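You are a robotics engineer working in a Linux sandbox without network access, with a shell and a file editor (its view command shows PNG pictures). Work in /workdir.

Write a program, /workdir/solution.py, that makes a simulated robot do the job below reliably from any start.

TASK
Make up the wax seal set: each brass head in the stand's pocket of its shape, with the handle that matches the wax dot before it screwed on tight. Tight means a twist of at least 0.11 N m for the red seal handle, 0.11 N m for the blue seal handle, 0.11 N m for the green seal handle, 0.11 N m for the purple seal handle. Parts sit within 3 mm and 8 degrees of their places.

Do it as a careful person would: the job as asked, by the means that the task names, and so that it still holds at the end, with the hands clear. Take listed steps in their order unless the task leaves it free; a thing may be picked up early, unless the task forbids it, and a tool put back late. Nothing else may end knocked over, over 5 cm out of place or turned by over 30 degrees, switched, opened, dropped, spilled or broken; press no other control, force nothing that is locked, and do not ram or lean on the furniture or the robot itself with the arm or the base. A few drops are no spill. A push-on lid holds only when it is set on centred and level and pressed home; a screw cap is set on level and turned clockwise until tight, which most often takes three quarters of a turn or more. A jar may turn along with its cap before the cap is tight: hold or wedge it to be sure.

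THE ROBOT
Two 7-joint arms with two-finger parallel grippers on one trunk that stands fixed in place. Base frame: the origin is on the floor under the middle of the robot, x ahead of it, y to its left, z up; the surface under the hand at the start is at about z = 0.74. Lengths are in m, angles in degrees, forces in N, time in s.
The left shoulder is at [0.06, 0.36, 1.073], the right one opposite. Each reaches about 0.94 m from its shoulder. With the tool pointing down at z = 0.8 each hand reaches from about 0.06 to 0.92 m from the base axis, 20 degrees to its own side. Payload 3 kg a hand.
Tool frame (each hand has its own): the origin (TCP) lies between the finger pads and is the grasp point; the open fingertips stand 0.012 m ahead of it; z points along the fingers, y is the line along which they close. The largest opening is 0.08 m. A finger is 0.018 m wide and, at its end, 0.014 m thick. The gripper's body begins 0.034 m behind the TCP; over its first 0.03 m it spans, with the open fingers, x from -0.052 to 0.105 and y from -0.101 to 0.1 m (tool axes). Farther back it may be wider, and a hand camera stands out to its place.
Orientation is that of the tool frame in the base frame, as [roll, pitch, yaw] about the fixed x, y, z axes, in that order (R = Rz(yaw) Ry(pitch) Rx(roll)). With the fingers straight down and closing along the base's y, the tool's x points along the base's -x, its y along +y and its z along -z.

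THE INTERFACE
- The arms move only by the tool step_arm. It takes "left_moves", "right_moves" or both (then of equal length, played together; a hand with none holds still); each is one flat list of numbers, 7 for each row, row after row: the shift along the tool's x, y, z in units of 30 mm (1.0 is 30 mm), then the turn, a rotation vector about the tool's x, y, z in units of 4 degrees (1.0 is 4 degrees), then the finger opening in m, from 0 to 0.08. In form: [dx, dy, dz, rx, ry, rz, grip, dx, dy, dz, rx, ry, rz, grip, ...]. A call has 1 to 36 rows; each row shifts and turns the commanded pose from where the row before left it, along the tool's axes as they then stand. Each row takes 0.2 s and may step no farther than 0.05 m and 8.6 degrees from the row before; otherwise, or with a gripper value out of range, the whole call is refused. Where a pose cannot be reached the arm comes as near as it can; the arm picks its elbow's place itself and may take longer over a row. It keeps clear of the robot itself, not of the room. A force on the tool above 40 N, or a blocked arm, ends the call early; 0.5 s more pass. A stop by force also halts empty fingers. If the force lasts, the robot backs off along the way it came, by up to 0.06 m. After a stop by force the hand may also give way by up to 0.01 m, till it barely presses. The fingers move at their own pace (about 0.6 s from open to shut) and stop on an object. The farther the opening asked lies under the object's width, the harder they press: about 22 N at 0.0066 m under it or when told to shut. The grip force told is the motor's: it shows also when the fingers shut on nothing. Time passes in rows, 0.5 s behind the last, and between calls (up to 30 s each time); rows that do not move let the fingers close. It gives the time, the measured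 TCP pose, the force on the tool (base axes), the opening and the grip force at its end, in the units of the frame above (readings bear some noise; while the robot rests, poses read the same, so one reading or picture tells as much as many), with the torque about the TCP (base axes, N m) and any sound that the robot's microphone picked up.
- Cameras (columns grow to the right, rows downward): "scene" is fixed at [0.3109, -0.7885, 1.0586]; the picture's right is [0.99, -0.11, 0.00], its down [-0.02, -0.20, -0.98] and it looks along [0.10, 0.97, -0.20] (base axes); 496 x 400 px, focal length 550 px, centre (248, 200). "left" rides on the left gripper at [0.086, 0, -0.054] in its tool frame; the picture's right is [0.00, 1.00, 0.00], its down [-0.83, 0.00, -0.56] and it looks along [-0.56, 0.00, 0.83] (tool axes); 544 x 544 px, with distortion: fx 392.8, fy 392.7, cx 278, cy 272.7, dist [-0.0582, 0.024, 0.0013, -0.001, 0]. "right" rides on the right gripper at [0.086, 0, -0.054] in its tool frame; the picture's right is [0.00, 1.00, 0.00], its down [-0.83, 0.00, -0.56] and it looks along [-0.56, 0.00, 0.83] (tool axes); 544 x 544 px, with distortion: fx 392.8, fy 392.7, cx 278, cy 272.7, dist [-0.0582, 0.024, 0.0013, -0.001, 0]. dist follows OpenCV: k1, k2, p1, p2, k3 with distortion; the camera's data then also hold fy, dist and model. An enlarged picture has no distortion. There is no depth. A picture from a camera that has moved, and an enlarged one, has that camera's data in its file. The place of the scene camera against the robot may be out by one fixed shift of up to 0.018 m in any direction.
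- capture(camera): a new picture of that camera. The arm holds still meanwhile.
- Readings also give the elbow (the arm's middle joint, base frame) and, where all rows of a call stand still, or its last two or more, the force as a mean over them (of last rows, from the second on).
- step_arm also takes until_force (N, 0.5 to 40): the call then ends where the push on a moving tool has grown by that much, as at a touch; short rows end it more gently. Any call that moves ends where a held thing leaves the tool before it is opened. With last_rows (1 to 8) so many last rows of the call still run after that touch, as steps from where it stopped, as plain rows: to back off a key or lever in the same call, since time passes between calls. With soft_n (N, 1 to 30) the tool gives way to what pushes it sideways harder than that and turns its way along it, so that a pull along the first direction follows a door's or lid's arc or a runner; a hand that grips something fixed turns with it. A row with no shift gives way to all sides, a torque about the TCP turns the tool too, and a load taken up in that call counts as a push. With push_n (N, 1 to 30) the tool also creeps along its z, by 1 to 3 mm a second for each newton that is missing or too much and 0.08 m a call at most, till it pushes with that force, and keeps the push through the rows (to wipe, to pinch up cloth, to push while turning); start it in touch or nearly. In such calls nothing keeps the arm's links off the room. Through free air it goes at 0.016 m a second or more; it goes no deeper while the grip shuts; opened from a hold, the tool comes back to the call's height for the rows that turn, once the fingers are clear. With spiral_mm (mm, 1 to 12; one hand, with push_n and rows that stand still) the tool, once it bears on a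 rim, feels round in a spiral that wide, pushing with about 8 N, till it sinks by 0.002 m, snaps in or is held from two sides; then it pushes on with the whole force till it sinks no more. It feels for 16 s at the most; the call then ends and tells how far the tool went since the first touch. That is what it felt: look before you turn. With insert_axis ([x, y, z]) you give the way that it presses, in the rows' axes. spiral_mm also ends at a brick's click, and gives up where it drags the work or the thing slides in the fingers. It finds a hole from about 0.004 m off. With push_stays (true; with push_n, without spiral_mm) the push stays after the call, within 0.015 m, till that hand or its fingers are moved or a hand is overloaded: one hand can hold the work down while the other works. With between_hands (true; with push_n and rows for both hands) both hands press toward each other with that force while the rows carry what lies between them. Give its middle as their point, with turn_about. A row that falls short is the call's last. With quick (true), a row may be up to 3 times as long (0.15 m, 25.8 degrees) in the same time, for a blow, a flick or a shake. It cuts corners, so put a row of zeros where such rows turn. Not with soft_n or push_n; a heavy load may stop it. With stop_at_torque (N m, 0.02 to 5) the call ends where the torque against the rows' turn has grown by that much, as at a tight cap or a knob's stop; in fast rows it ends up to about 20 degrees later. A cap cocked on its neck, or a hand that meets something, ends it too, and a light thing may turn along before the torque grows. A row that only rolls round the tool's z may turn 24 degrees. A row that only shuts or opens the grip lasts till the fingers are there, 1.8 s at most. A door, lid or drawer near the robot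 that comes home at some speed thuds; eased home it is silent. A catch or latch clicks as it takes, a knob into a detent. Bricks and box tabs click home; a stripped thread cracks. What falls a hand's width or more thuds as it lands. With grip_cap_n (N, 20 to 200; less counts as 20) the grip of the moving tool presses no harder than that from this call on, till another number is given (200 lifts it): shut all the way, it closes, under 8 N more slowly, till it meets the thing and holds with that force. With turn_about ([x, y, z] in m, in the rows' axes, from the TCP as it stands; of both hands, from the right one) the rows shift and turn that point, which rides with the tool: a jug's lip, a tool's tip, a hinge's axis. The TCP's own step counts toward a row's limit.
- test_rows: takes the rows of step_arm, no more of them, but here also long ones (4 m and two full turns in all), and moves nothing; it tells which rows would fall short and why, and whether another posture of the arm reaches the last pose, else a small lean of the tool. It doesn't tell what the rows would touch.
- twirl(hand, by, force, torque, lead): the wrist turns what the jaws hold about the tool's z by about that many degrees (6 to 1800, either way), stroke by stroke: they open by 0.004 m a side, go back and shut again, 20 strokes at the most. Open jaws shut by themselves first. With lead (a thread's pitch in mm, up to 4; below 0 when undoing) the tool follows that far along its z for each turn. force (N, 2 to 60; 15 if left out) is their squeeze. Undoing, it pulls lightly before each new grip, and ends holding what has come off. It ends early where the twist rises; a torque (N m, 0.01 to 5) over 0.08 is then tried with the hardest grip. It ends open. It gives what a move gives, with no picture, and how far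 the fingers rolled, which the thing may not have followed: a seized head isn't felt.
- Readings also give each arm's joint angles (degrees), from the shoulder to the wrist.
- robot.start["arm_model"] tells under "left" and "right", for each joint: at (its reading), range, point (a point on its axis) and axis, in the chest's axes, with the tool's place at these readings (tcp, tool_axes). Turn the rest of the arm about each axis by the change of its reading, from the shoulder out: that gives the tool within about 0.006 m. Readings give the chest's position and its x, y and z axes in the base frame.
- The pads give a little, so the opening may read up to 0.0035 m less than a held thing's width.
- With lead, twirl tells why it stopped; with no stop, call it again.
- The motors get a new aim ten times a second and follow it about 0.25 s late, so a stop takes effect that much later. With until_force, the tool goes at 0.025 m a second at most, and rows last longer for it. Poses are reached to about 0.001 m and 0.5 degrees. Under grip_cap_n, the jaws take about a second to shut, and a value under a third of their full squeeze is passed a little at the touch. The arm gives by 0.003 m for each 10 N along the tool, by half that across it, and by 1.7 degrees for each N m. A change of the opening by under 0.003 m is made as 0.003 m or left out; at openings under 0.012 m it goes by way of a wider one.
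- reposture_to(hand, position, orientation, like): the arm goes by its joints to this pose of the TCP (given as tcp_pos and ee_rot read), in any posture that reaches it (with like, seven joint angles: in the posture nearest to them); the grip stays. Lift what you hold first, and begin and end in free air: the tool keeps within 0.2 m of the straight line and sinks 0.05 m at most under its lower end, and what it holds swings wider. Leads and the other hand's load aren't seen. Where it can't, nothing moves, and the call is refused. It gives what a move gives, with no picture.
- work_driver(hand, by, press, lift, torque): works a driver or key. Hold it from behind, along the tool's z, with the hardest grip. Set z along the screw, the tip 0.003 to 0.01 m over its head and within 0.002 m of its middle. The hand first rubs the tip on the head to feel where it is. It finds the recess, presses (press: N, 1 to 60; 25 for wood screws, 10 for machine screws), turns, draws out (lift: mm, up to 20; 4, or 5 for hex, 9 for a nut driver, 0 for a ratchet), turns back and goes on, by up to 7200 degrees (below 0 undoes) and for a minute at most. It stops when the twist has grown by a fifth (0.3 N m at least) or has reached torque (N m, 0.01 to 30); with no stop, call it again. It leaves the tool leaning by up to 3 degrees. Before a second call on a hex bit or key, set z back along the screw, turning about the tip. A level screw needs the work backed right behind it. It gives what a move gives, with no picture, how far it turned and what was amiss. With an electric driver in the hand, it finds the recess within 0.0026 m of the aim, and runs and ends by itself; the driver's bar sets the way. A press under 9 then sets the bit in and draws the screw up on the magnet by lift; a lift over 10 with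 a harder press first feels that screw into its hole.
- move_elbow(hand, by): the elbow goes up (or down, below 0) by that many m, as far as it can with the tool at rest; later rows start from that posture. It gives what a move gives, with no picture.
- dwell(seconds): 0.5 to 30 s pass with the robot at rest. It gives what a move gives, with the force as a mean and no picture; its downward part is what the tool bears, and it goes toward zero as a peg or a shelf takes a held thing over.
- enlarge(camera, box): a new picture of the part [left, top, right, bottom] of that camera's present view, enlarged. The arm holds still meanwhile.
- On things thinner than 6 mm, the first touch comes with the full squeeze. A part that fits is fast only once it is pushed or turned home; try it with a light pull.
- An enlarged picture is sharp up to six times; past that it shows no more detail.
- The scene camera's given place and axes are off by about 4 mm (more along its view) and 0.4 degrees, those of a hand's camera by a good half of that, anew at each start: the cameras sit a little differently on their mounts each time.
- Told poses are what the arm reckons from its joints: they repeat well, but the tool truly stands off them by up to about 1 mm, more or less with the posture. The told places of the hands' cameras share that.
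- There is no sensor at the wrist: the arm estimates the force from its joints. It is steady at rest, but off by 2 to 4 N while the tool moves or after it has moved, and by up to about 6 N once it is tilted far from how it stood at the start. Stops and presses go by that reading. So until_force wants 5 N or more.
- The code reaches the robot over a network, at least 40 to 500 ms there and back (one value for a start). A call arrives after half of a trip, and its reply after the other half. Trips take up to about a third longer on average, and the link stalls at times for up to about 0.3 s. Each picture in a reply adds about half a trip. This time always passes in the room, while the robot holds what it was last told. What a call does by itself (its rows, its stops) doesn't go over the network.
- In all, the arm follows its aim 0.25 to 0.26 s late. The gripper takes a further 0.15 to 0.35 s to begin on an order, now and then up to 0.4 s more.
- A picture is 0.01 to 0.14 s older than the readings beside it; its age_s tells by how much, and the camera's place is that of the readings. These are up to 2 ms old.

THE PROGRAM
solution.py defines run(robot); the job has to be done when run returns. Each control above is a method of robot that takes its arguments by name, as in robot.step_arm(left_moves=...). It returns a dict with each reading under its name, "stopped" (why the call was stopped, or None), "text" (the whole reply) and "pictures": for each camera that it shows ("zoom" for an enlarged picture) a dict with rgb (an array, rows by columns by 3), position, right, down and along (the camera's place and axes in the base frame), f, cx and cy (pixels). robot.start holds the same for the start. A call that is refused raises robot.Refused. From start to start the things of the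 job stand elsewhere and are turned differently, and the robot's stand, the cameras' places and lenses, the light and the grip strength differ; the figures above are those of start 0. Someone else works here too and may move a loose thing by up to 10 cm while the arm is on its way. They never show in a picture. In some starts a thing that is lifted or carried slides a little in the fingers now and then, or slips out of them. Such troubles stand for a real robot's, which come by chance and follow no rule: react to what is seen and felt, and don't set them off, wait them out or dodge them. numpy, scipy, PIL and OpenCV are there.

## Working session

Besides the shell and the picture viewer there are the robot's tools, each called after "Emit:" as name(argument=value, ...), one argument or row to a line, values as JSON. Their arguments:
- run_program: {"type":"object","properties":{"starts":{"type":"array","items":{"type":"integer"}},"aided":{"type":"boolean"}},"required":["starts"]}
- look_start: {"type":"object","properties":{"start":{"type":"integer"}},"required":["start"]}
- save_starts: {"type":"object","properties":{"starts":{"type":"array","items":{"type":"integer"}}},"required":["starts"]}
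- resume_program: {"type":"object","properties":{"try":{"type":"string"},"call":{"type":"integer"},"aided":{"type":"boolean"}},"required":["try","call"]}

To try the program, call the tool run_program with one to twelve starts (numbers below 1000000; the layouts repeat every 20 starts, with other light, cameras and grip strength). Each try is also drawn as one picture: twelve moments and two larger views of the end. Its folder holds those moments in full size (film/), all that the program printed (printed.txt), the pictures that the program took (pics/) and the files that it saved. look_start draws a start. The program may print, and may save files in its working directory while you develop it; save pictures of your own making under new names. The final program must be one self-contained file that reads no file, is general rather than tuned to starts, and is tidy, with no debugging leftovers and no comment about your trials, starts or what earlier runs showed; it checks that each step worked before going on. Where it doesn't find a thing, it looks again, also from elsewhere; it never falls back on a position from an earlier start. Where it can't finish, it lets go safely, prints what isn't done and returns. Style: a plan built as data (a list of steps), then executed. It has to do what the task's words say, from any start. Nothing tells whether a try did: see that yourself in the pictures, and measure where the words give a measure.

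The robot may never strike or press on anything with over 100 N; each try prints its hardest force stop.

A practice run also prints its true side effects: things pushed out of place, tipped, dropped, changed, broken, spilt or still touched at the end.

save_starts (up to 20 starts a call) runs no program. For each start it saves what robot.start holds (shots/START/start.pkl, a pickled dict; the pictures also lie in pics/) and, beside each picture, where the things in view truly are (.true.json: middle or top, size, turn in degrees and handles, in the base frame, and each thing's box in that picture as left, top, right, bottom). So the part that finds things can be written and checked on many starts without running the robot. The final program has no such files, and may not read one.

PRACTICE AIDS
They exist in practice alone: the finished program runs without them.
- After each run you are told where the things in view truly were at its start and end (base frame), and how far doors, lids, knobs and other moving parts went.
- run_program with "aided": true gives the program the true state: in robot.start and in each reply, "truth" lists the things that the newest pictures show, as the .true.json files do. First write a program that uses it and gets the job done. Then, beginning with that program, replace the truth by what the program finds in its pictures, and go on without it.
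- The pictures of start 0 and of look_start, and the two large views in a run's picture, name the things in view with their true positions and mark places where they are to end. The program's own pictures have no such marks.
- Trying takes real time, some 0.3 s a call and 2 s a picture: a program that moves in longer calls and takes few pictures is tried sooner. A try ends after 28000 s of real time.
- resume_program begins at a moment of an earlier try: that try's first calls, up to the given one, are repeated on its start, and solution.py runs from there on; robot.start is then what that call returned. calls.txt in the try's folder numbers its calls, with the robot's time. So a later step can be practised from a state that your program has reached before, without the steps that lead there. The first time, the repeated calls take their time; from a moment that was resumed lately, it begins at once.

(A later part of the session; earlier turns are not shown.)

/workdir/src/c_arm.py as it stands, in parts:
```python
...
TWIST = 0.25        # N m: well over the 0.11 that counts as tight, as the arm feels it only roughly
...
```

```bash
cd /workdir
cat /tmp/replay.txt | tail -3; f(){ cut -c1-175 | sed 's/\] head \[.*\] true/] true/;s/  */ /g'; }; echo 35; grep -B16 -A6 "green handle or its" runs/019_start35/trace.txt | f; echo 31; grep -B9 -A5 "red handle or its" runs/019_start31/trace.txt | f;  grep -B14 "green handle is not tight" runs/019_start31/trace.txt | grep twirl| f; echo 1; grep "twirl\|Setb\|MOVE.*handle" runs/019_start1/trace.txt | sed 's/the twist at the wrist rose to the torque asked for/TORQUE/' | f | cut -c1-100
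```

```text
../runs/018_start35 29 41
../runs/018_start37 21 35
../runs/018_start38 21 33
35
 324 788 STOP the twist at the wrist rose to the torque asked for
 324 788 twirl 720 -> 11.0 : 2 stopped: the twist at the wrist rose to the torque asked for [-0.6, 1.0, 0.4] 0.0405
 324 788 let go [ 0.91 -0.08 6.46 0.1 0.02 25.06] F [-0.6 1. 0.4] op 40.5
 331 796 follow stand 1.00 [ 0.1 0.23 -0.33 -0.02 0.27 -0.05] true-err [0.1 0.3 2.9] yaw 1 tilt 0
 331 796 check oval head 1.00 [-0.37 -0.26 0. 0. 0. -2.95] true-err [ 0.1 0.1 -0.2] yaw 1 tilt 0 home
 331 796 gap -2.68 share 0.92 [ 0. 0. 18.82 0. 0. -0.04] true-err [ 0.1 0.1 -3. ] yaw 0 tilt 0
 334 801 MOVE green handle right -> hexagon head take [ 598. -174. 823.] roll 30 lean 0 s 571 put [603. 140. 858.] roll 9 lean 0 s 738 rest 0 g 0.0 op 38 cpu 0.3
 336 805 check green handle 0.97 [-0.38 0.37 0. 0. 0. 2.12] true-err [-0.2 1.5 0.2] yaw 0 tilt 0 
 343 813 ease 6 [ 0.32 -0.28 -0.3 0. -0.1 0.35]
 348 820 follow green handle held 0.92 [ 0.59 -0.13 0.01 -0.36 -0.16 -0.75] true-err [-0.1 0.9 -0.3] yaw 0 tilt 0
 348 820 follow stand 1.00 [-0.31 0.62 -0.11 0.07 0.22 -0.24] true-err [-0.2 1. 3.1] yaw 0 tilt 0
 348 820 check hexagon head 0.94 [-0.38 0.39 0. 0. 0. -0.29] true-err [-0.8 1.5 -0.2] yaw 0 tilt 0 home
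 357 829 ease 9 [-0.02 -0.22 0.21 -0.16 0.24 -0.01]
 358 830 let go [-0.09 -0.36 2.81 -0.16 0.24 -0.01] F [-1.3 0.1 2.2] op 27.6
 364 836 follow stand 1.00 [ 0.04 -0.32 0.29 0.15 0.15 -0.08] true-err [-0.1 0.6 3.5] yaw 0 tilt 0
 364 836 check hexagon head 0.95 [0.43 0.74 0. 0. 0. 0.57] true-err [-0.3 1.9 -0.2] yaw -0 tilt 0 home
 364 836 Setback: the green handle or its head has come out of place.
 369 844 MOVE green handle left -> hexagon head take [603. 141. 859.] roll -2 lean 2 s 581 put [603. 142. 858.] roll -16 lean 0 s 585 rest 0 g 0.0 op 38 cpu 0.4
 371 848 check green handle 0.97 [-0.14 1.41 -0.83 2.29 0.29 2.61] true-err [-0.3 1.9 -1. ] yaw 0 tilt 0 home
 378 856 ease 6 [ 0.14 -0.13 0.15 0. -0.2 0.19]
 383 861 follow green handle held 0.74 [-1.26 -0.12 -1.97 0.31 4.53 3.17] true-err [0.5 2.4 1.2] yaw 0 tilt 0
 383 861 follow stand 0.97 [ 0.57 -0.74 -0.1 0.35 0.32 0.28] true-err [ 0.5 -0.1 3.1] yaw 1 tilt 0
 383 861 check hexagon head 0.38 [0. 0. 0. 0. 0. 0.] true-err [ 1.4 1. -40.2] yaw 17 tilt 0 home
31
 311 805 STOP the twist at the wrist rose to the torque asked for
 311 805 twirl 720 -> 39.0 : 2 stopped: the twist at the wrist rose to the torque asked for [0.2, -1.6, 0.3] 0.0412
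 313 823 STOP the twist at the wrist rose to the torque asked for
 313 823 twirl 720 -> 39.0 : 2 stopped: the twist at the wrist rose to the torque asked for [-0.7, -1.2, 0.4] 0.0412
 315 838 STOP the twist at the wrist rose to the torque asked for
 315 838 twirl 720 -> 12.0 : 2 stopped: the twist at the wrist rose to the torque asked for [0.7, -1.6, 0.2] 0.0414
 315 838 let go [ 0.18 0.4 6.92 -0.2 -0.05 26.09] F [ 0.7 -1.6 0.2] op 41.4
 322 847 follow stand 1.00 [-0.13 -0.25 -0.18 -0.06 0.22 -0.14] true-err [-0.7 -1.6 3.1] yaw 1 tilt 0
 322 847 check square head 0.90 [-0.79 1.82 0.21 -0. 0.03 0.18] true-err [-1.1 2.3 -0. ] yaw 0 tilt 0 
 322 847 Setback: the red handle or its head has come out of place.
 324 851 Setback: no hand can get at the square head.
 330 862 inspect [766. 243. 783.] 0.71 ('square head', 'tilt 10.2 z 769.7', 'true-err [-0.5 -1.6 1.2] yaw 1 tilt 0')
 330 862 Setback: no hand can get at the square head.
 336 877 inspect [766. 239. 784.] 0.66 ('square head', 'tilt 5.9 z 768.7', 'true-err [-0.3 -1.4 0.4] yaw 1 tilt 0')
 350 914 inspect [778. 241. 762.] 0.70 ('square head', 'tilt 1.7 z 767.9', 'true-err [-0.3 -1.2 -0.3] yaw 0 tilt 0')
 632 1928 twirl 720 -> 54.0 : 2 stopped: the twist at the wrist rose to the torque asked for [1.4, -0.5, 1.1] 0.0412
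 634 1945 twirl 720 -> 55.0 : 2 stopped: the twist at the wrist rose to the torque asked for [0.5, -0.8, -0.1] 0.0412
 636 1963 twirl 720 -> 55.0 : 2 stopped: the twist at the wrist rose to the torque asked for [0.8, -1.1, -0.5] 0.0412
 638 1980 twirl 720 -> 55.0 : 2 stopped: the twist at the wrist rose to the torque asked for [0.1, -0.2, 0.4] 0.0412
 640 1998 twirl 720 -> 56.0 : 2 stopped: the twist at the wrist rose to the torque asked for [0.9, -0.9, -0.4] 0.0412
1
 196 297 MOVE red handle right -> square head take [ 515. -229. 823.] roll 29 lean 0 s 476 put [523.
 243 389 twirl 720 -> 720.0 : 5 [-1.7, -2.4, -0.7] 0.0414
 245 438 twirl 720 -> 720.0 : 5 [-0.9, -0.3, 1.1] 0.041
 247 502 twirl 720 -> 678.0 : 7 stopped: TORQUE [0.1, -0.7, -1.7] 0.0414
 249 520 twirl 720 -> 39.0 : 2 stopped: TORQUE [0.0, -0.4, 0.1] 0.041
 251 538 twirl 720 -> 55.0 : 2 stopped: TORQUE [-0.7, -2.3, 0.8] 0.0414
 253 554 twirl 720 -> 39.0 : 2 stopped: TORQUE [0.4, -0.4, -1.1] 0.0414
 255 572 twirl 720 -> 55.0 : 2 stopped: TORQUE [0.1, -1.6, -0.4] 0.0414
 257 589 twirl 720 -> 55.0 : 2 stopped: TORQUE [0.2, -1.6, -1.3] 0.0414
 259 605 twirl 720 -> 39.0 : 2 stopped: TORQUE [0.2, -2.1, -0.5] 0.041
 261 623 twirl 720 -> 39.0 : 2 stopped: TORQUE [-0.1, -2.1, -0.9] 0.041
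 263 640 twirl 720 -> 55.0 : 2 stopped: TORQUE [-1.2, -2.1, -0.8] 0.0414
 265 656 twirl 720 -> 39.0 : 2 stopped: TORQUE [-0.9, -2.4, -0.4] 0.0414
 267 674 twirl 720 -> 55.0 : 2 stopped: TORQUE [0.7, -0.6, -0.2] 0.0414
 269 690 twirl 720 -> 54.0 : 2 stopped: TORQUE [0.0, -0.3, -0.8] 0.0414
 271 707 twirl 720 -> 55.0 : 2 stopped: TORQUE [0.0, -2.5, -0.1] 0.041
 273 723 twirl 720 -> 55.0 : 2 stopped: TORQUE [-1.2, -1.2, -1.0] 0.0414
 280 730 Setback: the red handle is not tight yet, -0.9 mm of thread are left.
 293 757 twirl 720 -> 55.0 : 2 stopped: TORQUE [0.5, -0.2, -0.8] 0.041
 295 774 twirl 720 -> 55.0 : 2 stopped: TORQUE [-0.2, -0.2, -1.2] 0.0414
 297 790 twirl 720 -> 55.0 : 2 stopped: TORQUE [-0.7, -1.5, -1.0] 0.0414
 299 807 twirl 720 -> 55.0 : 2 stopped: TORQUE [0.8, -1.1, -0.9] 0.0414
 301 823 twirl 720 -> 55.0 : 2 stopped: TORQUE [-1.0, -0.3, -0.7] 0.0414
 303 840 twirl 720 -> 55.0 : 2 stopped: TORQUE [-1.5, -0.6, -0.1] 0.0414
 305 856 twirl 720 -> 55.0 : 2 stopped: TORQUE [-1.4, -1.0, -2.6] 0.0414
 307 873 twirl 720 -> 55.0 : 2 stopped: TORQUE [-0.6, -1.0, -0.4] 0.0414
 309 890 twirl 720 -> 55.0 : 2 stopped: TORQUE [-0.5, -1.0, 0.0] 0.0414
 311 906 twirl 720 -> 55.0 : 2 stopped: TORQUE [1.4, -1.0, -1.3] 0.041
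 313 923 twirl 720 -> 55.0 : 2 stopped: TORQUE [-1.6, -1.2, -0.7] 0.0414
 315 939 twirl 720 -> 55.0 : 2 stopped: TORQUE [-0.5, -1.5, -1.6] 0.0414
 317 956 twirl 720 -> 55.0 : 2 stopped: TORQUE [-1.4, -0.3, -1.8] 0.0414
 319 973 twirl 720 -> 55.0 : 2 stopped: TORQUE [-2.0, 0.3, -2.3] 0.041
 321 989 twirl 720 -> 55.0 : 2 stopped: TORQUE [0.4, -0.6, 0.2] 0.0414
 323 1006 twirl 720 -> 55.0 : 2 stopped: TORQUE [0.7, -0.3, -0.5] 0.0414
 325 1023 twirl 720 -> 55.0 : 2 stopped: TORQUE [-1.1, -1.0, -1.9] 0.041
 327 1040 twirl 720 -> 55.0 : 2 stopped: TORQUE [0.2, -0.9, -1.1] 0.0414
 329 1056 twirl 720 -> 55.0 : 2 stopped: TORQUE [0.4, 0.5, -0.3] 0.0414
 331 1073 twirl 720 -> 55.0 : 2 stopped: TORQUE [-1.3, 0.5, -1.1] 0.041
 333 1089 twirl 720 -> 55.0 : 2 stopped: TORQUE [0.1, -1.7, 0.4] 0.0414
 335 1106 twirl 720 -> 55.0 : 2 stopped: TORQUE [1.3, -0.8, -1.8] 0.0414
 337 1123 twirl 720 -> 55.0 : 2 stopped: TORQUE [-0.3, -1.8, -1.8] 0.0414
 339 1139 twirl 720 -> 55.0 : 2 stopped: TORQUE [-0.7, -0.9, -1.8] 0.0414
 341 1156 twirl 720 -> 55.0 : 2 stopped: TORQUE [0.1, -0.6, -0.2] 0.0414
 343 1173 twirl 720 -> 55.0 : 2 stopped: TORQUE [0.4, 0.0, -0.5] 0.0414
 345 1190 twirl 720 -> 55.0 : 2 stopped: TORQUE [-0.3, -0.8, -0.4] 0.0414
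 347 1206 twirl 720 -> 55.0 : 2 stopped: TORQUE [-0.2, -1.5, -0.9] 0.0414
 349 1223 twirl 720 -> 55.0 : 2 stopped: TORQUE [0.0, -0.2, -0.7] 0.0414
 351 1239 twirl 720 -> 55.0 : 2 stopped: TORQUE [-0.1, -1.7, -1.9] 0.041
 353 1256 twirl 720 -> 55.0 : 2 stopped: TORQUE [1.4, 0.8, -1.3] 0.0414
 355 1273 twirl 720 -> 55.0 : 2 stopped: TORQUE [0.6, -1.5, -0.9] 0.041
 357 1289 twirl 720 -> 55.0 : 2 stopped: TORQUE [-1.0, -1.7, 0.9] 0.0414
 359 1306 twirl 720 -> 55.0 : 2 stopped: TORQUE [-0.3, -0.2, 0.2] 0.041
 361 1323 twirl 720 -> 55.0 : 2 stopped: TORQUE [0.0, -0.4, -1.1] 0.0414
 363 1340 twirl 720 -> 55.0 : 2 stopped: TORQUE [-0.9, 0.0, -0.8] 0.0414
 370 1346 Setback: the red handle is not tight yet, -1.0 mm of thread are left.
 374 1348 MOVE purple handle right -> oval head take [ 452. -222. 823.] roll 11 lean 0 s 417 put [68
 412 1432 twirl 720 -> 720.0 : 5 [-0.5, -1.8, -2.3] 0.0414
 414 1480 twirl 720 -> 720.0 : 5 [-0.7, -0.3, -1.4] 0.0414
 416 1526 twirl 720 -> 720.0 : 5 [-0.3, -1.7, -1.0] 0.0414
 418 1548 twirl 720 -> 55.0 : 2 stopped: TORQUE [-0.7, -0.5, -1.0] 0.0414
 420 1565 twirl 720 -> 55.0 : 2 stopped: TORQUE [0.0, -0.6, -1.0] 0.0414
 422 1581 twirl 720 -> 55.0 : 2 stopped: TORQUE [-1.4, -1.7, -0.3] 0.0414
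 424 1598 twirl 720 -> 56.0 : 2 stopped: TORQUE [-2.0, -2.0, -1.4] 0.041
 426 1615 twirl 720 -> 55.0 : 2 stopped: TORQUE [-0.4, -2.9, -0.6] 0.0414
 428 1632 twirl 720 -> 55.0 : 2 stopped: TORQUE [0.6, 0.4, -1.1] 0.0414
 430 1649 twirl 720 -> 55.0 : 2 stopped: TORQUE [-1.7, -1.3, -2.1] 0.0414
 432 1666 twirl 720 -> 55.0 : 2 stopped: TORQUE [-1.7, 0.7, 0.5] 0.0414
 434 1682 twirl 720 -> 55.0 : 2 stopped: TORQUE [0.1, 0.5, -0.7] 0.0414
 436 1699 twirl 720 -> 55.0 : 2 stopped: TORQUE [-0.7, -1.8, -0.8] 0.041
 438 1716 twirl 720 -> 55.0 : 2 stopped: TORQUE [0.4, -0.3, -1.3] 0.041
 440 1733 twirl 720 -> 55.0 : 2 stopped: TORQUE [0.2, -0.5, -1.7] 0.0414
 447 1739 Setback: the purple handle is not tight yet, -1.0 mm of thread are left.
 466 1772 twirl 720 -> 55.0 : 2 stopped: TORQUE [0.5, -1.0, -1.2] 0.0414
 468 1789 twirl 720 -> 55.0 : 2 stopped: TORQUE [0.9, 0.4, -2.1] 0.041
 470 1806 twirl 720 -> 55.0 : 2 stopped: TORQUE [-0.8, -1.1, -1.2] 0.041
 472 1822 twirl 720 -> 55.0 : 2 stopped: TORQUE [-0.1, -1.1, 1.1] 0.0414
 474 1839 twirl 720 -> 55.0 : 2 stopped: TORQUE [0.1, -2.2, -1.9] 0.0414
 476 1856 twirl 720 -> 56.0 : 2 stopped: TORQUE [-1.1, -0.1, 0.6] 0.041
 478 1872 twirl 720 -> 55.0 : 2 stopped: TORQUE [0.8, -2.8, -1.3] 0.041
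 480 1889 twirl 720 -> 55.0 : 2 stopped: TORQUE [-0.9, -1.0, -1.6] 0.0414
 482 1906 twirl 720 -> 54.0 : 2 stopped: TORQUE [0.4, 0.2, -1.0] 0.0414
 484 1923 twirl 720 -> 55.0 : 2 stopped: TORQUE [0.5, -0.9, -0.3] 0.0414
 486 1939 twirl 720 -> 55.0 : 2 stopped: TORQUE [-1.0, -0.7, -0.9] 0.0414
 488 1956 twirl 720 -> 55.0 : 2 stopped: TORQUE [-0.7, -0.5, -0.6] 0.041
 490 1972 twirl 720 -> 55.0 : 2 stopped: TORQUE [-1.3, -0.2, -1.7] 0.0414
 492 1989 twirl 720 -> 55.0 : 2 stopped: TORQUE [1.3, 0.3, -2.1] 0.0414
 494 2006 twirl 720 -> 55.0 : 2 stopped: TORQUE [-0.3, -1.6, 0.0] 0.041
 496 2022 twirl 720 -> 55.0 : 2 stopped: TORQUE [-0.3, -0.1, -0.6] 0.041
 498 2039 twirl 720 -> 55.0 : 2 stopped: TORQUE [-0.2, -1.5, -1.0] 0.041
 500 2055 twirl 720 -> 55.0 : 2 stopped: TORQUE [1.2, -0.7, -1.5] 0.0414
 502 2072 twirl 720 -> 55.0 : 2 stopped: TORQUE [0.8, 0.6, -2.4] 0.0414
 504 2088 twirl 720 -> 55.0 : 2 stopped: TORQUE [-0.1, -0.7, -1.4] 0.0414
 506 2105 twirl 720 -> 55.0 : 2 stopped: TORQUE [0.7, -1.1, -1.1] 0.0414
 508 2122 twirl 720 -> 55.0 : 2 stopped: TORQUE [-1.4, -0.4, -1.7] 0.0414
 510 2139 twirl 720 -> 55.0 : 2 stopped: TORQUE [0.0, -0.1, 0.1] 0.0414
 512 2156 twirl 720 -> 55.0 : 2 stopped: TORQUE [1.4, -2.4, -2.0] 0.0414
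 514 2172 twirl 720 -> 56.0 : 2 stopped: TORQUE [-0.6, -1.3, -1.0] 0.0414
 516 2189 twirl 720 -> 55.0 : 2 stopped: TORQUE [1.4, -1.3, -3.2] 0.0414
 518 2205 twirl 720 -> 55.0 : 2 stopped: TORQUE [0.0, 0.0, -2.5] 0.041
 520 2223 twirl 720 -> 55.0 : 2 stopped: TORQUE [-0.2, 0.7, -1.8] 0.041
 522 2240 twirl 720 -> 55.0 : 2 stopped: TORQUE [0.3, -1.1, -1.1] 0.041
 524 2256 twirl 720 -> 55.0 : 2 stopped: TORQUE [0.6, -1.1, -3.3] 0.0414
 526 2273 twirl 720 -> 55.0 : 2 stopped: TORQUE [1.1, -0.3, -0.9] 0.0414
 528 2290 twirl 720 -> 55.0 : 2 stopped: TORQUE [1.3, -1.7, -0.9] 0.041
 530 2306 twirl 720 -> 55.0 : 2 stopped: TORQUE [1.2, -0.9, -1.7] 0.0414
 532 2323 twirl 720 -> 55.0 : 2 stopped: TORQUE [0.0, -0.4, -0.8] 0.041
 534 2340 twirl 720 -> 55.0 : 2 stopped: TORQUE [-0.3, -0.5, -1.8] 0.0414
 536 2357 twirl 720 -> 55.0 : 2 stopped: TORQUE [-1.3, -1.5, -0.3] 0.0414
 543 2363 Setback: the stand is not where it was.
 574 2431 MOVE green handle right -> hexagon head take [ 509. -292. 823.] roll 19 lean 0 s 456 put [
 615 2519 twirl 720 -> 720.0 : 5 [0.2, -1.4, -0.8] 0.041
 617 2566 twirl 720 -> 720.0 : 5 [0.5, -1.8, -0.7] 0.041
 619 2614 twirl 720 -> 720.0 : 5 [1.2, -1.4, -1.5] 0.041
 621 2634 twirl 720 -> 29.0 : 2 stopped: TORQUE [-0.8, -0.4, -2.6] 0.0403
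 630 2641 MOVE blue handle right -> heart head take [ 445. -286. 823.] roll 20 lean 0 s 395 put [580
 644 2658 Setback: the right hand stopped (the held thing left the tool).
 656 2681 MOVE blue handle right -> heart head take [ 445. -287. 823.] roll 18 lean 0 s 395 put [580
 700 2767 twirl 720 -> 720.0 : 5 [0.7, -1.7, -0.8] 0.041
 702 2815 twirl 720 -> 720.0 : 5 [-0.1, -2.0, -0.8] 0.041
 704 2863 twirl 720 -> 720.0 : 5 [-1.0, -2.0, -1.9] 0.041
 706 2882 twirl 720 -> 29.0 : 2 stopped: TORQUE [0.1, -1.8, -2.2] 0.0403
 724 2916 twirl 720 -> 55.0 : 2 stopped: TORQUE [0.5, 0.0, -1.3] 0.0414
 726 2932 twirl 720 -> 55.0 : 2 stopped: TORQUE [0.3, 0.0, -0.8] 0.0414
 728 2949 twirl 720 -> 55.0 : 2 stopped: TORQUE [-0.1, -1.6, -1.8] 0.0414
 730 2965 twirl 720 -> 55.0 : 2 stopped: TORQUE [0.1, 0.1, -1.3] 0.0414
 732 2982 twirl 720 -> 55.0 : 2 stopped: TORQUE [2.1, -0.7, -1.0] 0.0414
 734 2999 twirl 720 -> 55.0 : 2 stopped: TORQUE [0.1, -2.5, -2.1] 0.041
 736 3016 twirl 720 -> 56.0 : 2 stopped: TORQUE [-0.1, -1.3, 0.6] 0.0414
 738 3030 twirl 720 -> 28.0 : 2 stopped: TORQUE [0.2, -0.5, -0.2] 0.0414
 759 3067 twirl 720 -> 55.0 : 2 stopped: TORQUE [0.1, 0.6, -0.4] 0.0414
 761 3083 twirl 720 -> 55.0 : 2 stopped: TORQUE [-0.3, -0.2, -1.2] 0.0414
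 763 3098 twirl 720 -> 28.0 : 2 stopped: TORQUE [1.1, -0.4, 0.6] 0.0414
 770 3106 Setback: the purple handle is not where it was.
 776 3117 Setback: no hand can get at the oval head.
 782 3129 Setback: no hand can get at the oval head.
 788 3141 Setback: no hand can get at the oval head.
 794 3153 Setback: no hand can get at the oval head.
```

```bash
cd /workdir && ls && wc -l src/*.py
```

```text
dev
pics
runs
shots
show.py
solution.py
src
start0
v
  112 src/a_geometry.py
  222 src/b_things.py
  187 src/c_arm.py
  269 src/d_vision.py
  237 src/e_bench.py
  308 src/f_moves.py
   72 src/g_job.py
 1407 total
```

```bash
cd /workdir && cat src/a_geometry.py src/b_things.py src/c_arm.py
```

```text
"""Makes up the wax seal set: each brass head in its pocket, its handle screwed on tight.

Lengths are in mm and angles in degrees. A pose is a 4 x 4 matrix, in the base frame unless its name says otherwise.
"""
from collections import namedtuple
from contextlib import suppress
from functools import cached_property
from itertools import combinations, product

import cv2
import numpy as np
from numpy.linalg import inv, norm
from scipy.optimize import linear_sum_assignment
from scipy.spatial import ConvexHull, cKDTree
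from scipy.spatial.transform import Rotation

# ---------------------------------------------------------------- geometry

UP = np.array([0., 0., 1.])
DOWN = np.diag([-1., 1., -1., 1.])


def shift(x=0., y=0., z=0.):
    pose = np.eye(4)
    pose[:3, 3] = x, y, z
    return pose


def turn(x=0., y=0., z=0.):
    """The turn by this rotation vector."""
    pose = np.eye(4)
    pose[:3, :3] = Rotation.from_rotvec([x, y, z], degrees=True).as_matrix()
    return pose


def to_pose(six):
    return shift(*six[:3]) @ turn(*six[3:])


def to_six(pose):
    return np.r_[pose[:3, 3], Rotation.from_matrix(pose[:3, :3]).as_rotvec(degrees=True)]


def carry(pose, points):
    return np.asarray(points, float) @ pose[:3, :3].T + pose[:3, 3]


def unit(vectors):
    return vectors / (norm(vectors, axis=-1, keepdims=True) + 1e-12)


def angle(a, b):
    return np.degrees(np.arccos(np.clip(unit(a) @ unit(b), -1, 1)))


def bearing(vector):
    return np.degrees(np.arctan2(vector[1], vector[0]))


def wrap(degrees):
    return (degrees + 180) % 360 - 180


def swing(a, b):
    """The rotation vector of the least turn that takes direction a to direction b."""
    return unit(np.cross(a, b)) * angle(a, b)


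def tilt(pose):
    return angle(pose[:3, 2], UP)


def tool_pose(target, yaw, lean=0., target_in_tool=(0, 0, 0)):
    """The tool pointing down, leaning about its y, with the target at the given place in its own frame."""
    return shift(*target) @ turn(z=yaw) @ DOWN @ turn(y=lean) @ shift(*np.negative(target_in_tool))


def ngon(sides, a, b=None, phase=0.):
    t = (np.arange(sides) + phase) * 2 * np.pi / sides
    return np.c_[a * np.cos(t), (b or a) * np.sin(t)]


def layer(polygon, z):
    return np.c_[polygon, np.full(len(polygon), float(z))]


def box(x, y, z):
    return np.array([(i, j, k) for i in x for j in y for k in z], float)


def outward(polygon):
    """The outward normal of each side of an anticlockwise polygon."""
    sides = np.roll(polygon, -1, 0) - polygon
    return unit(np.c_[sides[:, 1], -sides[:, 0]])


def widen(polygon, by):
    after = outward(polygon)
    before = np.roll(after, 1, 0)
    return polygon + by * (after + before) / (1 + (after * before).sum(1))[:, None]


def hull(points):
    """The indices of the convex hull of plane points, anticlockwise."""
    return cv2.convexHull(points.astype(np.float32), returnPoints=False)[:, 0]


def beyond(polygon, points):
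    """How far each point lies outside a convex, anticlockwise polygon (below 0: inside)."""
    normals = outward(polygon)
    return (points @ normals.T - (polygon * normals).sum(1)).max(1)


# ---------------------------------------------------------------- what the things look like

def log_ratio(a, b):
    return np.log((a + 8) / (b + 8))


def brassy(rgb):
    red, green, blue = np.moveaxis(rgb, -1, 0)
    return log_ratio(np.minimum(red, 1.3 * green), blue) - 3 * np.maximum(log_ratio(green, red), 0)


def dark(rgb):
    return -np.log(rgb[..., 1] + 10)


def tint(rgb, colour):
    """How strongly pixels show one of the four colours of the wax and the handles (above 0: they do)."""
    red, green, blue = np.moveaxis(rgb, -1, 0)
    return {'red': lambda: np.minimum(0.6 * log_ratio(red, np.maximum(green, blue)), 2.5 * log_ratio(blue, 0.65 * green)),
            'blue': lambda: np.minimum(log_ratio(blue, green), 2 * log_ratio(green, 0.95 * red)),
            'green': lambda: np.minimum(log_ratio(green, red), 2 * log_ratio(green, blue)),
            'purple': lambda: np.minimum(log_ratio(blue, red) * 2, log_ratio(red, green) * 2)}[colour]()


class Solid:
    """A body made of convex parts. Each part has a mark: a function of colour that is higher on it than beside it.

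    The roughness is how far the true outline may lie off the model's.
    """

    def __init__(self, parts, marks=None, roughness=0.08):
        self.parts, self.marks, self.roughness = parts, marks, roughness
        self.points = np.vstack(parts)
        self.bounds = np.array([self.points.min(0), self.points.max(0)])
        self.faces = [np.unique(ConvexHull(part).equations.round(3), axis=0) for part in parts]

    @cached_property
    def skin(self):
        """Points on and just under the surface, 4 mm apart at the most."""
        axes = [np.linspace(low, high, int((high - low) / 4) + 2) for low, high in self.bounds.T]
        grid = np.stack(np.meshgrid(*axes), -1).reshape(-1, 3)
        depth = np.min([(grid @ faces[:, :3].T + faces[:, 3]).max(1) for faces in self.faces], axis=0)
        return np.r_[self.points, grid[(depth < 0.2) & (depth > -3)]]

    def outline(self, view, pose):
        """Points on the outline (own frame), their outward directions in the picture, and their marks."""
        step = max(3, view.scale(pose[:3, 3]))
        pixels = [view.project(carry(pose, part)) for part in self.parts]
        rims = [hull(part) for part in pixels]
        pieces = []
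        for i, rim in enumerate(rims):
            points, at, normals = trace(self.parts[i][rim], pixels[i][rim], step)
            free = np.ones(len(at), bool)
            for j in set(range(len(rims))) - {i}:
                free &= beyond(pixels[j][rims[j]], at + 2 * normals) > 0
            pieces.append((points[free], normals[free], self.marks[i]))
        return pieces

    def hides(self, eye, points, margin):
        """Which points the body covers from the eye (all in its own frame)."""
        hidden = np.zeros(len(points), bool)
        for faces in self.faces:
            near = faces[:, :3] @ eye + faces[:, 3] - margin
            far = points @ faces[:, :3].T + faces[:, 3] - margin
            crossing = near / np.where(near == far, 1e-9, near - far)
            enters = np.where(near > 0, np.where(far < 0, crossing, 2), 0).max(1)
            leaves = np.where((near <= 0) & (far > 0), crossing, 1).min(1)
            hidden |= enters < leaves
        return hidden


def trace(points, pixels, step):
    """Evenly spaced points round a polygon that is given in space and in the picture, with its normals there."""
    lengths = norm(np.roll(pixels, -1, 0) - pixels, axis=1)
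    starts = np.r_[0, np.cumsum(lengths)]
    along = np.arange(step / 2, starts[-1], max(step, starts[-1] / 400))
    side = np.searchsorted(starts, along) - 1
    t = ((along - starts[side]) / lengths[side])[:, None]
    points, at = (a[side] * (1 - t) + np.roll(a, -1, 0)[side] * t for a in (points, pixels))
    return points, at, outward(pixels)[side]


def lathe(profile):
    return np.vstack([layer(ngon(24, radius), z) for radius, z in profile])


def slab(polygon, bottom, top):
    return np.r_[layer(polygon, bottom), layer(polygon, top)]


HALF_HEART = np.array([(0, -15.54), (8.57, -7.41), (14.28, 0.32), (15.49, 6.52), (12.71, 12.1), (7.73, 13.95),
                       (3.08, 12.39), (0, 9.04)])
SHAPES = {'square': ngon(4, 16.26, phase=0.5), 'heart': np.r_[HALF_HEART, HALF_HEART[-2:0:-1] * [-1, 1]],
          'hexagon': ngon(6, 14.5), 'oval': ngon(14, 16.5, 11.23)}
SYMMETRY = {'square': 4, 'heart': 1, 'hexagon': 6, 'oval': 2}
COLOURS = ('red', 'blue', 'green', 'purple')
HANDLE_PROFILE = [(7.85, 0), (7.9, 13.2), (7.5, 14.2), (8.5, 16.9), (6.07, 21.2), (6.07, 27), (7.2, 32.6), (9.8, 42.6),
                  (13, 53.4), (13.72, 60.5), (13.72, 67.5), (11.3, 74.1), (5.8, 78.4)]
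TABLE, MAT, HOLDER = 740., 749., 761.                 # heights of their tops
MAT_SIZE, STAND_SIZE = np.array([780., 235.]), np.array([235., 80., 26.])
POCKET_DEPTH, COLLAR_TOP, STUD_TOP, PITCH = 7., 21.5, 29.5, 1.25
POCKETS = {shape: shift(55 * (i - 1.5), 11, -POCKET_DEPTH) for i, shape in enumerate(SHAPES)}
DOTS = {shape: np.array([pocket[0, 3], -23, 1]) for shape, pocket in POCKETS.items()}


def head_solid(shape):
    """A seal head, from the middle of its face up to the tip of its stud."""
    halves = [HALF_HEART, HALF_HEART * [-1, 1]] if shape == 'heart' else [SHAPES[shape]]
    parts = [slab(half, 0, 16) for half in halves]
    parts += [lathe([(7.2, 16), (6.95, COLLAR_TOP)]), lathe([(3.95, COLLAR_TOP), (3.95, 28), (2.9, STUD_TOP)])]
    return Solid(parts, [brassy] * len(parts))


def handle_solid(colour):
    """A handle, from the foot of its brass ferrule up."""
    parts = [lathe(HANDLE_PROFILE[a:b + 1]) for a, b in ((0, 1), (2, 4), (4, 5), (5, 6), (6, 7), (7, 12))]
    return Solid(parts, [brassy] + [lambda rgb: tint(rgb, colour)] * 5, roughness=0.3)


class StandSolid(Solid):
    """The wood of the stand, from the middle of its top. The pale floors of its pockets count as part of its outline."""

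    def __init__(self):
        arc = 4 * ngon(12, 1)[:4]
        corner = STAND_SIZE[:2] / 2 - 4 + arc
        rim = np.vstack([corner, corner[::-1] * [-1, 1], -corner, corner[::-1] * [1, -1]])
        super().__init__([slab(rim, -19.5, 0)], [dark])

    def outline(self, view, pose):
        pieces = [(points[::2], normals[::2], mark) for points, normals, mark in super().outline(view, pose)]
        for shape, polygon in SHAPES.items():
            rims = [carry(POCKETS[shape], rim) for rim in (layer(widen(polygon, 0.62), POCKET_DEPTH), layer(polygon, 0.4))]
            pixels = [view.project(carry(pose, rim)) for rim in rims]
            for i in (0, 1):
                points, at, normals = trace(rims[i], pixels[i], max(3, view.scale(pose[:3, 3])))
                other = pixels[1 - i].astype(np.float32)
                seen = np.array([cv2.pointPolygonTest(other, tuple(p), False) > 0 for p in at], bool)
                pieces.append((points[seen], normals[seen], dark))
        return pieces


def finger_boxes(opening):
    """The fingers as boxes (lowest and highest corner) in the tool frame."""
    steps = ((9, 14.5, -5, 12), (10.5, 21, -15, -5), (10.5, 26, -34, -15))
    return [np.sort([(-x, side * opening / 2, back), (x, side * (opening / 2 + y), front)], axis=0)
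            for side in (-1, 1) for x, y, back, front in steps]


BODY_BOXES = list(np.array([((-24, -101, -100), (24, 101, -34)),        # the hand
                            ((-54, -26, -95), (-24, 26, -45)),          # the box on its back
                            ((24, -22, -110), (107, 22, -46)),          # the camera
                            ((107, -22, -95), (123, 22, -57)),
                            ((-60, -60, -300), (60, 60, -100)),         # the wrist
                            ((-125, -70, -265), (125, 70, -170))], float))
DOT = Solid([lathe([(9, -1), (9, 1)])])
PEGS = ngon(4, 45.25, phase=0.5)
PEG_HOLDER = Solid([box((-60, 60), (-60, 60), (MAT - HOLDER, 0))] + [slab(peg + ngon(8, 4), 0, 10) for peg in PEGS])


class Thing:
    """Something on the table. Its pose is None while it is lost. It rides along with what it is `on`."""

    def __init__(self, name, solid, kind=None, symmetry=0):
        self.name, self.solid, self.kind, self.symmetry = name, solid, kind, symmetry
        self.local = self.on = self.last_seen = None

    def put(self, pose, on=None):
        self.on, self.local = on, pose if on is None else inv(on.pose) @ pose
        return self

    def lose(self):
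        if self.pose is not None:
            self.last_seen = self.pose
        self.local = self.on = None

    @property
    def pose(self):
        if self.on is None:
            return self.local
        return None if self.on.pose is None else self.on.pose @ self.local

    @property
    def middle(self):
        return carry(self.pose, self.solid.bounds.mean(0))


# How a part is gripped along its axis (height over its foot, opening of the fingers) and from the side (heights, the
# best first), how far the tool may lean to stand it up, and from what tilt it then rights itself.
Hold = namedtuple('Hold', 'along across leans slack')
HEAD_HOLD = Hold((29.4, 28), (12,), (-30, 50), 42)
HANDLE_HOLD = Hold((62, 38), (62, 9, 24), (-48, 62), 5)


class Part(Thing):
    """A head or a handle. It belongs at `seat` in the frame of its `home`, or up to `travel` below that."""

    def __init__(self, name, solid, kind, symmetry, hold, seat, travel=0.):
        super().__init__(name, solid, kind, symmetry)
        self.hold, self.seat, self.travel = hold, seat, travel
        self.home = None
        self.tight = False
        self.radius = norm(np.ptp(solid.bounds, axis=0)) / 2

    @property
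    def at_home(self):
        if self.pose is None or self.home.pose is None or self.on not in (None, self.home):
            return False
        off = inv(self.home.pose @ self.seat) @ self.pose
        askew = abs(wrap(bearing(off[:3, 0]) * self.symmetry)) / max(self.symmetry, 1)
        return norm(off[:2, 3]) < 2.8 and -self.travel - 3 < off[2, 3] < 3 and tilt(off) < 6 and askew < 9

    def note(self, pose):
        """Takes this as its pose, set true on whatever it stands on."""
        if self.put(pose).at_home:
            local = inv(self.home.pose) @ pose
            place = (0, 0, local[2, 3]) if self.travel else (*local[:2, 3], self.seat[2, 3])
            self.put(self.home.pose @ shift(*place) @ turn(z=bearing(local[:3, 0])), self.home)
        elif tilt(pose) < 5:
            for height in TABLE, MAT, HOLDER:
                if abs(pose[2, 3] - height) < 4:
                    self.put(shift(*self.middle[:2], height) @ turn(z=bearing(pose[:3, 0])))

# ---------------------------------------------------------------- the robot

TWIST = 0.25        # N m: well over the 0.11 that counts as tight, as the arm feels it only roughly


class Setback(Exception):
    """A step did not work out and may be tried again."""


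class View:
    """A picture of a hand's camera, free of distortion."""

    def __init__(self, picture, arm):
        self.rgb = cv2.GaussianBlur(picture['rgb'].astype(np.float32), (0, 0), 0.9)
        self.size = np.array(self.rgb.shape[1::-1])
        self.f = picture['f']
        self.centre = np.array([picture['cx'], picture['cy']]) - 0.5
        self.told = camera_pose(picture)
        self.arm = arm
        self.fingers = Thing('fingers', Solid([box(*corners.T) for corners in finger_boxes(arm.opening)])).put(arm.pose)

    @property
    def camera(self):
        return self.told @ self.arm.mount

    def project(self, points):
        ahead = carry(inv(self.camera), points)
        return ahead[..., :2] / np.maximum(ahead[..., 2:], 1) * self.f + self.centre

    def ray(self, pixel):
        return unit(self.camera[:3, :3] @ np.r_[(pixel - self.centre) / self.f, 1])

    def at_height(self, pixel, z):
        eye, ray = self.camera[:3, 3], self.ray(pixel)
        return eye + ray * (z - eye[2]) / ray[2]

    def scale(self, point):
        """Pixels to the mm at this point."""
        return self.f / max(carry(inv(self.camera), point)[2], 1)

    def sample(self, pixels):
        pixels = pixels.astype(np.float32)
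        return cv2.remap(self.rgb, pixels[..., 0], pixels[..., 1], cv2.INTER_LINEAR, borderMode=cv2.BORDER_REPLICATE)


def camera_pose(picture):
    pose = shift(*np.multiply(picture['position'], 1000))
    pose[:3, :3] = Rotation.from_matrix(np.c_[picture['right'], picture['down'], picture['along']]).as_matrix()
    return pose


class Arm:
    """One arm with its gripper and camera. `mount` is how the camera truly sits against its told place."""

    def __init__(self, robot, hand, readings):
        self.robot, self.hand, self.readings = robot, hand, readings
        self.side = 1 if hand == 'right' else -1
        model, picture = robot.start['arm_model'][hand], robot.start['pictures'][hand]
        self.shoulder = np.add(readings['chest position'], model['point'][0]) * 1000
        self.lens = picture['f'], np.array([picture['cx'], picture['cy']]), np.array(picture['rgb'].shape[1::-1])
        self.camera_in_tool = inv(self.pose) @ camera_pose(picture)
        self.mount = np.eye(4)
        self.grip = 80.
        self.rest = tool_pose((400, -650 * self.side, 1000), 0)

    def read(self, name):
        return np.array(self.readings[f'{self.hand}_{name}'], float)

    @property
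    def pose(self):
        pose = shift(*self.read('tcp_pos') * 1000)
        pose[:3, :3] = Rotation.from_euler('xyz', self.read('ee_rot'), degrees=True).as_matrix()
        return pose

    @property
    def opening(self):
        return float(self.read('opening')) * 1000

    def heading(self, point):
        return bearing(point - self.shoulder)

    def stretch(self, pose):
        """How far the flange is from the shoulder with the tool at this pose."""
        return norm(carry(pose, (0, 0, -210)) - self.shoulder)

    def split(self, pose):
        """A pose as the wrist's roll from the middle of its range, the tool's yaw, and its swing from straight down."""
        off_plumb = swing(-UP, pose[:3, 2])
        yaw = bearing((turn(*-off_plumb) @ pose @ DOWN)[:3, 0])
        middle = self.heading(carry(pose, (0, 0, -210))) + 45 * self.side
        roll = wrap(yaw - middle)
        return roll, middle + roll, off_plumb

    def path(self, start, goals, step, degrees):
        """Poses from start through the goals, in straight lines, with the wrist inside its range."""
        poses = [start]
        for goal in goals:
            a, b = (np.r_[pose[:3, 3], self.split(pose)[2], self.split(pose)[1]] for pose in (poses[-1], goal))
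            count = int(max(norm((b - a)[:3]) / step, (norm((b - a)[3:6]) + abs(b[6] - a[6])) / degrees)) + 1
            poses += [to_pose(c[:6]) @ turn(z=c[6]) @ DOWN for c in np.linspace(a, b, count + 1)[1:]]
        return poses

    def rows(self, poses):
        steps = [to_six(inv(a) @ b) / [30, 30, 30, 4, 4, 4] for a, b in zip(poses, poses[1:])]
        return [float(value) for step in steps for value in (*step, self.grip / 1000)]

    def within_reach(self, pose):
        """The pose, drawn in towards the shoulder if it is too far out."""
        inwards = unit((self.shoulder - pose[:3, 3]) * [1, 1, 0])
        return shift(*inwards * max(self.stretch(pose) - 760, 0)) @ pose

    def reaches(self, *goals):
        rows = self.rows(self.path(self.pose, goals, 150, 45))
        try:
            return 'fall short' not in self.robot.test_rows(**{self.hand + '_moves': rows})['text']
        except self.robot.Refused:
            return False

    def play(self, poses, **options):
        """Goes through poses that begin at the present one. Returns whether it got to the last one."""
        for first in range(0, len(poses) - 1, 36):
            rows = self.rows(poses[first:first + 37])
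            self.readings.update(self.robot.step_arm(**{self.hand + '_moves': rows}, **options))
            if self.readings['stopped']:
                return False
        miss = to_six(inv(poses[-1]) @ self.pose)
        return norm(miss[:3]) < 10 and norm(miss[3:]) < 5

    def move(self, *goals, step=40., **options):
        return self.play(self.path(self.pose, goals, step, 8), **options)

    def go(self, *goals, **options):
        if not self.move(*goals, **options):
            raise self.hindrance()

    def hindrance(self):
        reason = (self.readings['stopped'] or 'out of reach').split(';')[0].split(': ')[-1]
        return Setback(f'the {self.hand} hand stopped ({reason})')

    def feel(self, goal, step=40., force=9):
        """Goes slowly, ready to stop at a touch. Returns whether it got to the goal untouched."""
        if self.move(goal, step=step, until_force=force):
            return True
        if 'force' not in (self.readings['stopped'] or ''):
            raise self.hindrance()
        return False

    def ease(self, goal, back, tolerance, tip=(0, 0, 0)):
        """Feels its way to the goal from the direction `back`, minding the tip. Returns whether it got there untouched.

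        The joints overshoot small steps, so what is amiss is taken out a third at a time, and by shifts alone.
        """
        free = self.feel(shift(*back * 14) @ goal, step=5)
        stages = [14, 9, 6, 3.5, 1.5, 0] + [4, 2, 0] * 3
        for distance, then in zip(stages, stages[1:]):
            miss = carry(goal, tip) + back * distance - carry(self.pose, tip)
            along = back * (miss @ back)
            if not free or distance == 0 and norm(miss - along) < tolerance and norm(along) < 0.6:
                break
            correction = 0.35 * ((miss - along) * (norm(miss - along) > 0.8 * tolerance) + along)
            free = self.feel(shift(*correction + back * (then - distance)) @ self.pose)
        return free

    def twirl(self, turns):
        """Screws in what lies between the fingers. Returns the turns made and whether the twist was reached."""
        reply = self.robot.twirl(hand=self.hand, by=360. * turns, force=15, torque=TWIST, lead=PITCH)
        self.readings.update(reply)
        self.grip = self.opening
        return abs(reply['fingers rolled']) / 360, 'rose to the torque' in reply['text']

        self.grip = opening
        self.play([self.pose] * 2)

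    def look(self, target=None, radius=45.):
        """A picture of what lies within the radius of the target, or of the camera's whole view."""
        f, centre, size = self.lens
        corner, width = np.zeros(2), size
        if target is not None:
            ahead = carry(inv(self.pose @ self.camera_in_tool @ self.mount), target)
            width = np.full(2, np.clip(2 * f * radius / ahead[2], 90, size.min()))
            corner = np.clip(centre + f * ahead[:2] / ahead[2] - width / 2, 0, size - width)
        corner = corner.astype(int)
        reply = self.robot.enlarge(camera=self.hand, box=[int(v) for v in (*corner, *(corner + width.astype(int)))])
        return View(reply['pictures']['zoom'], self)
```

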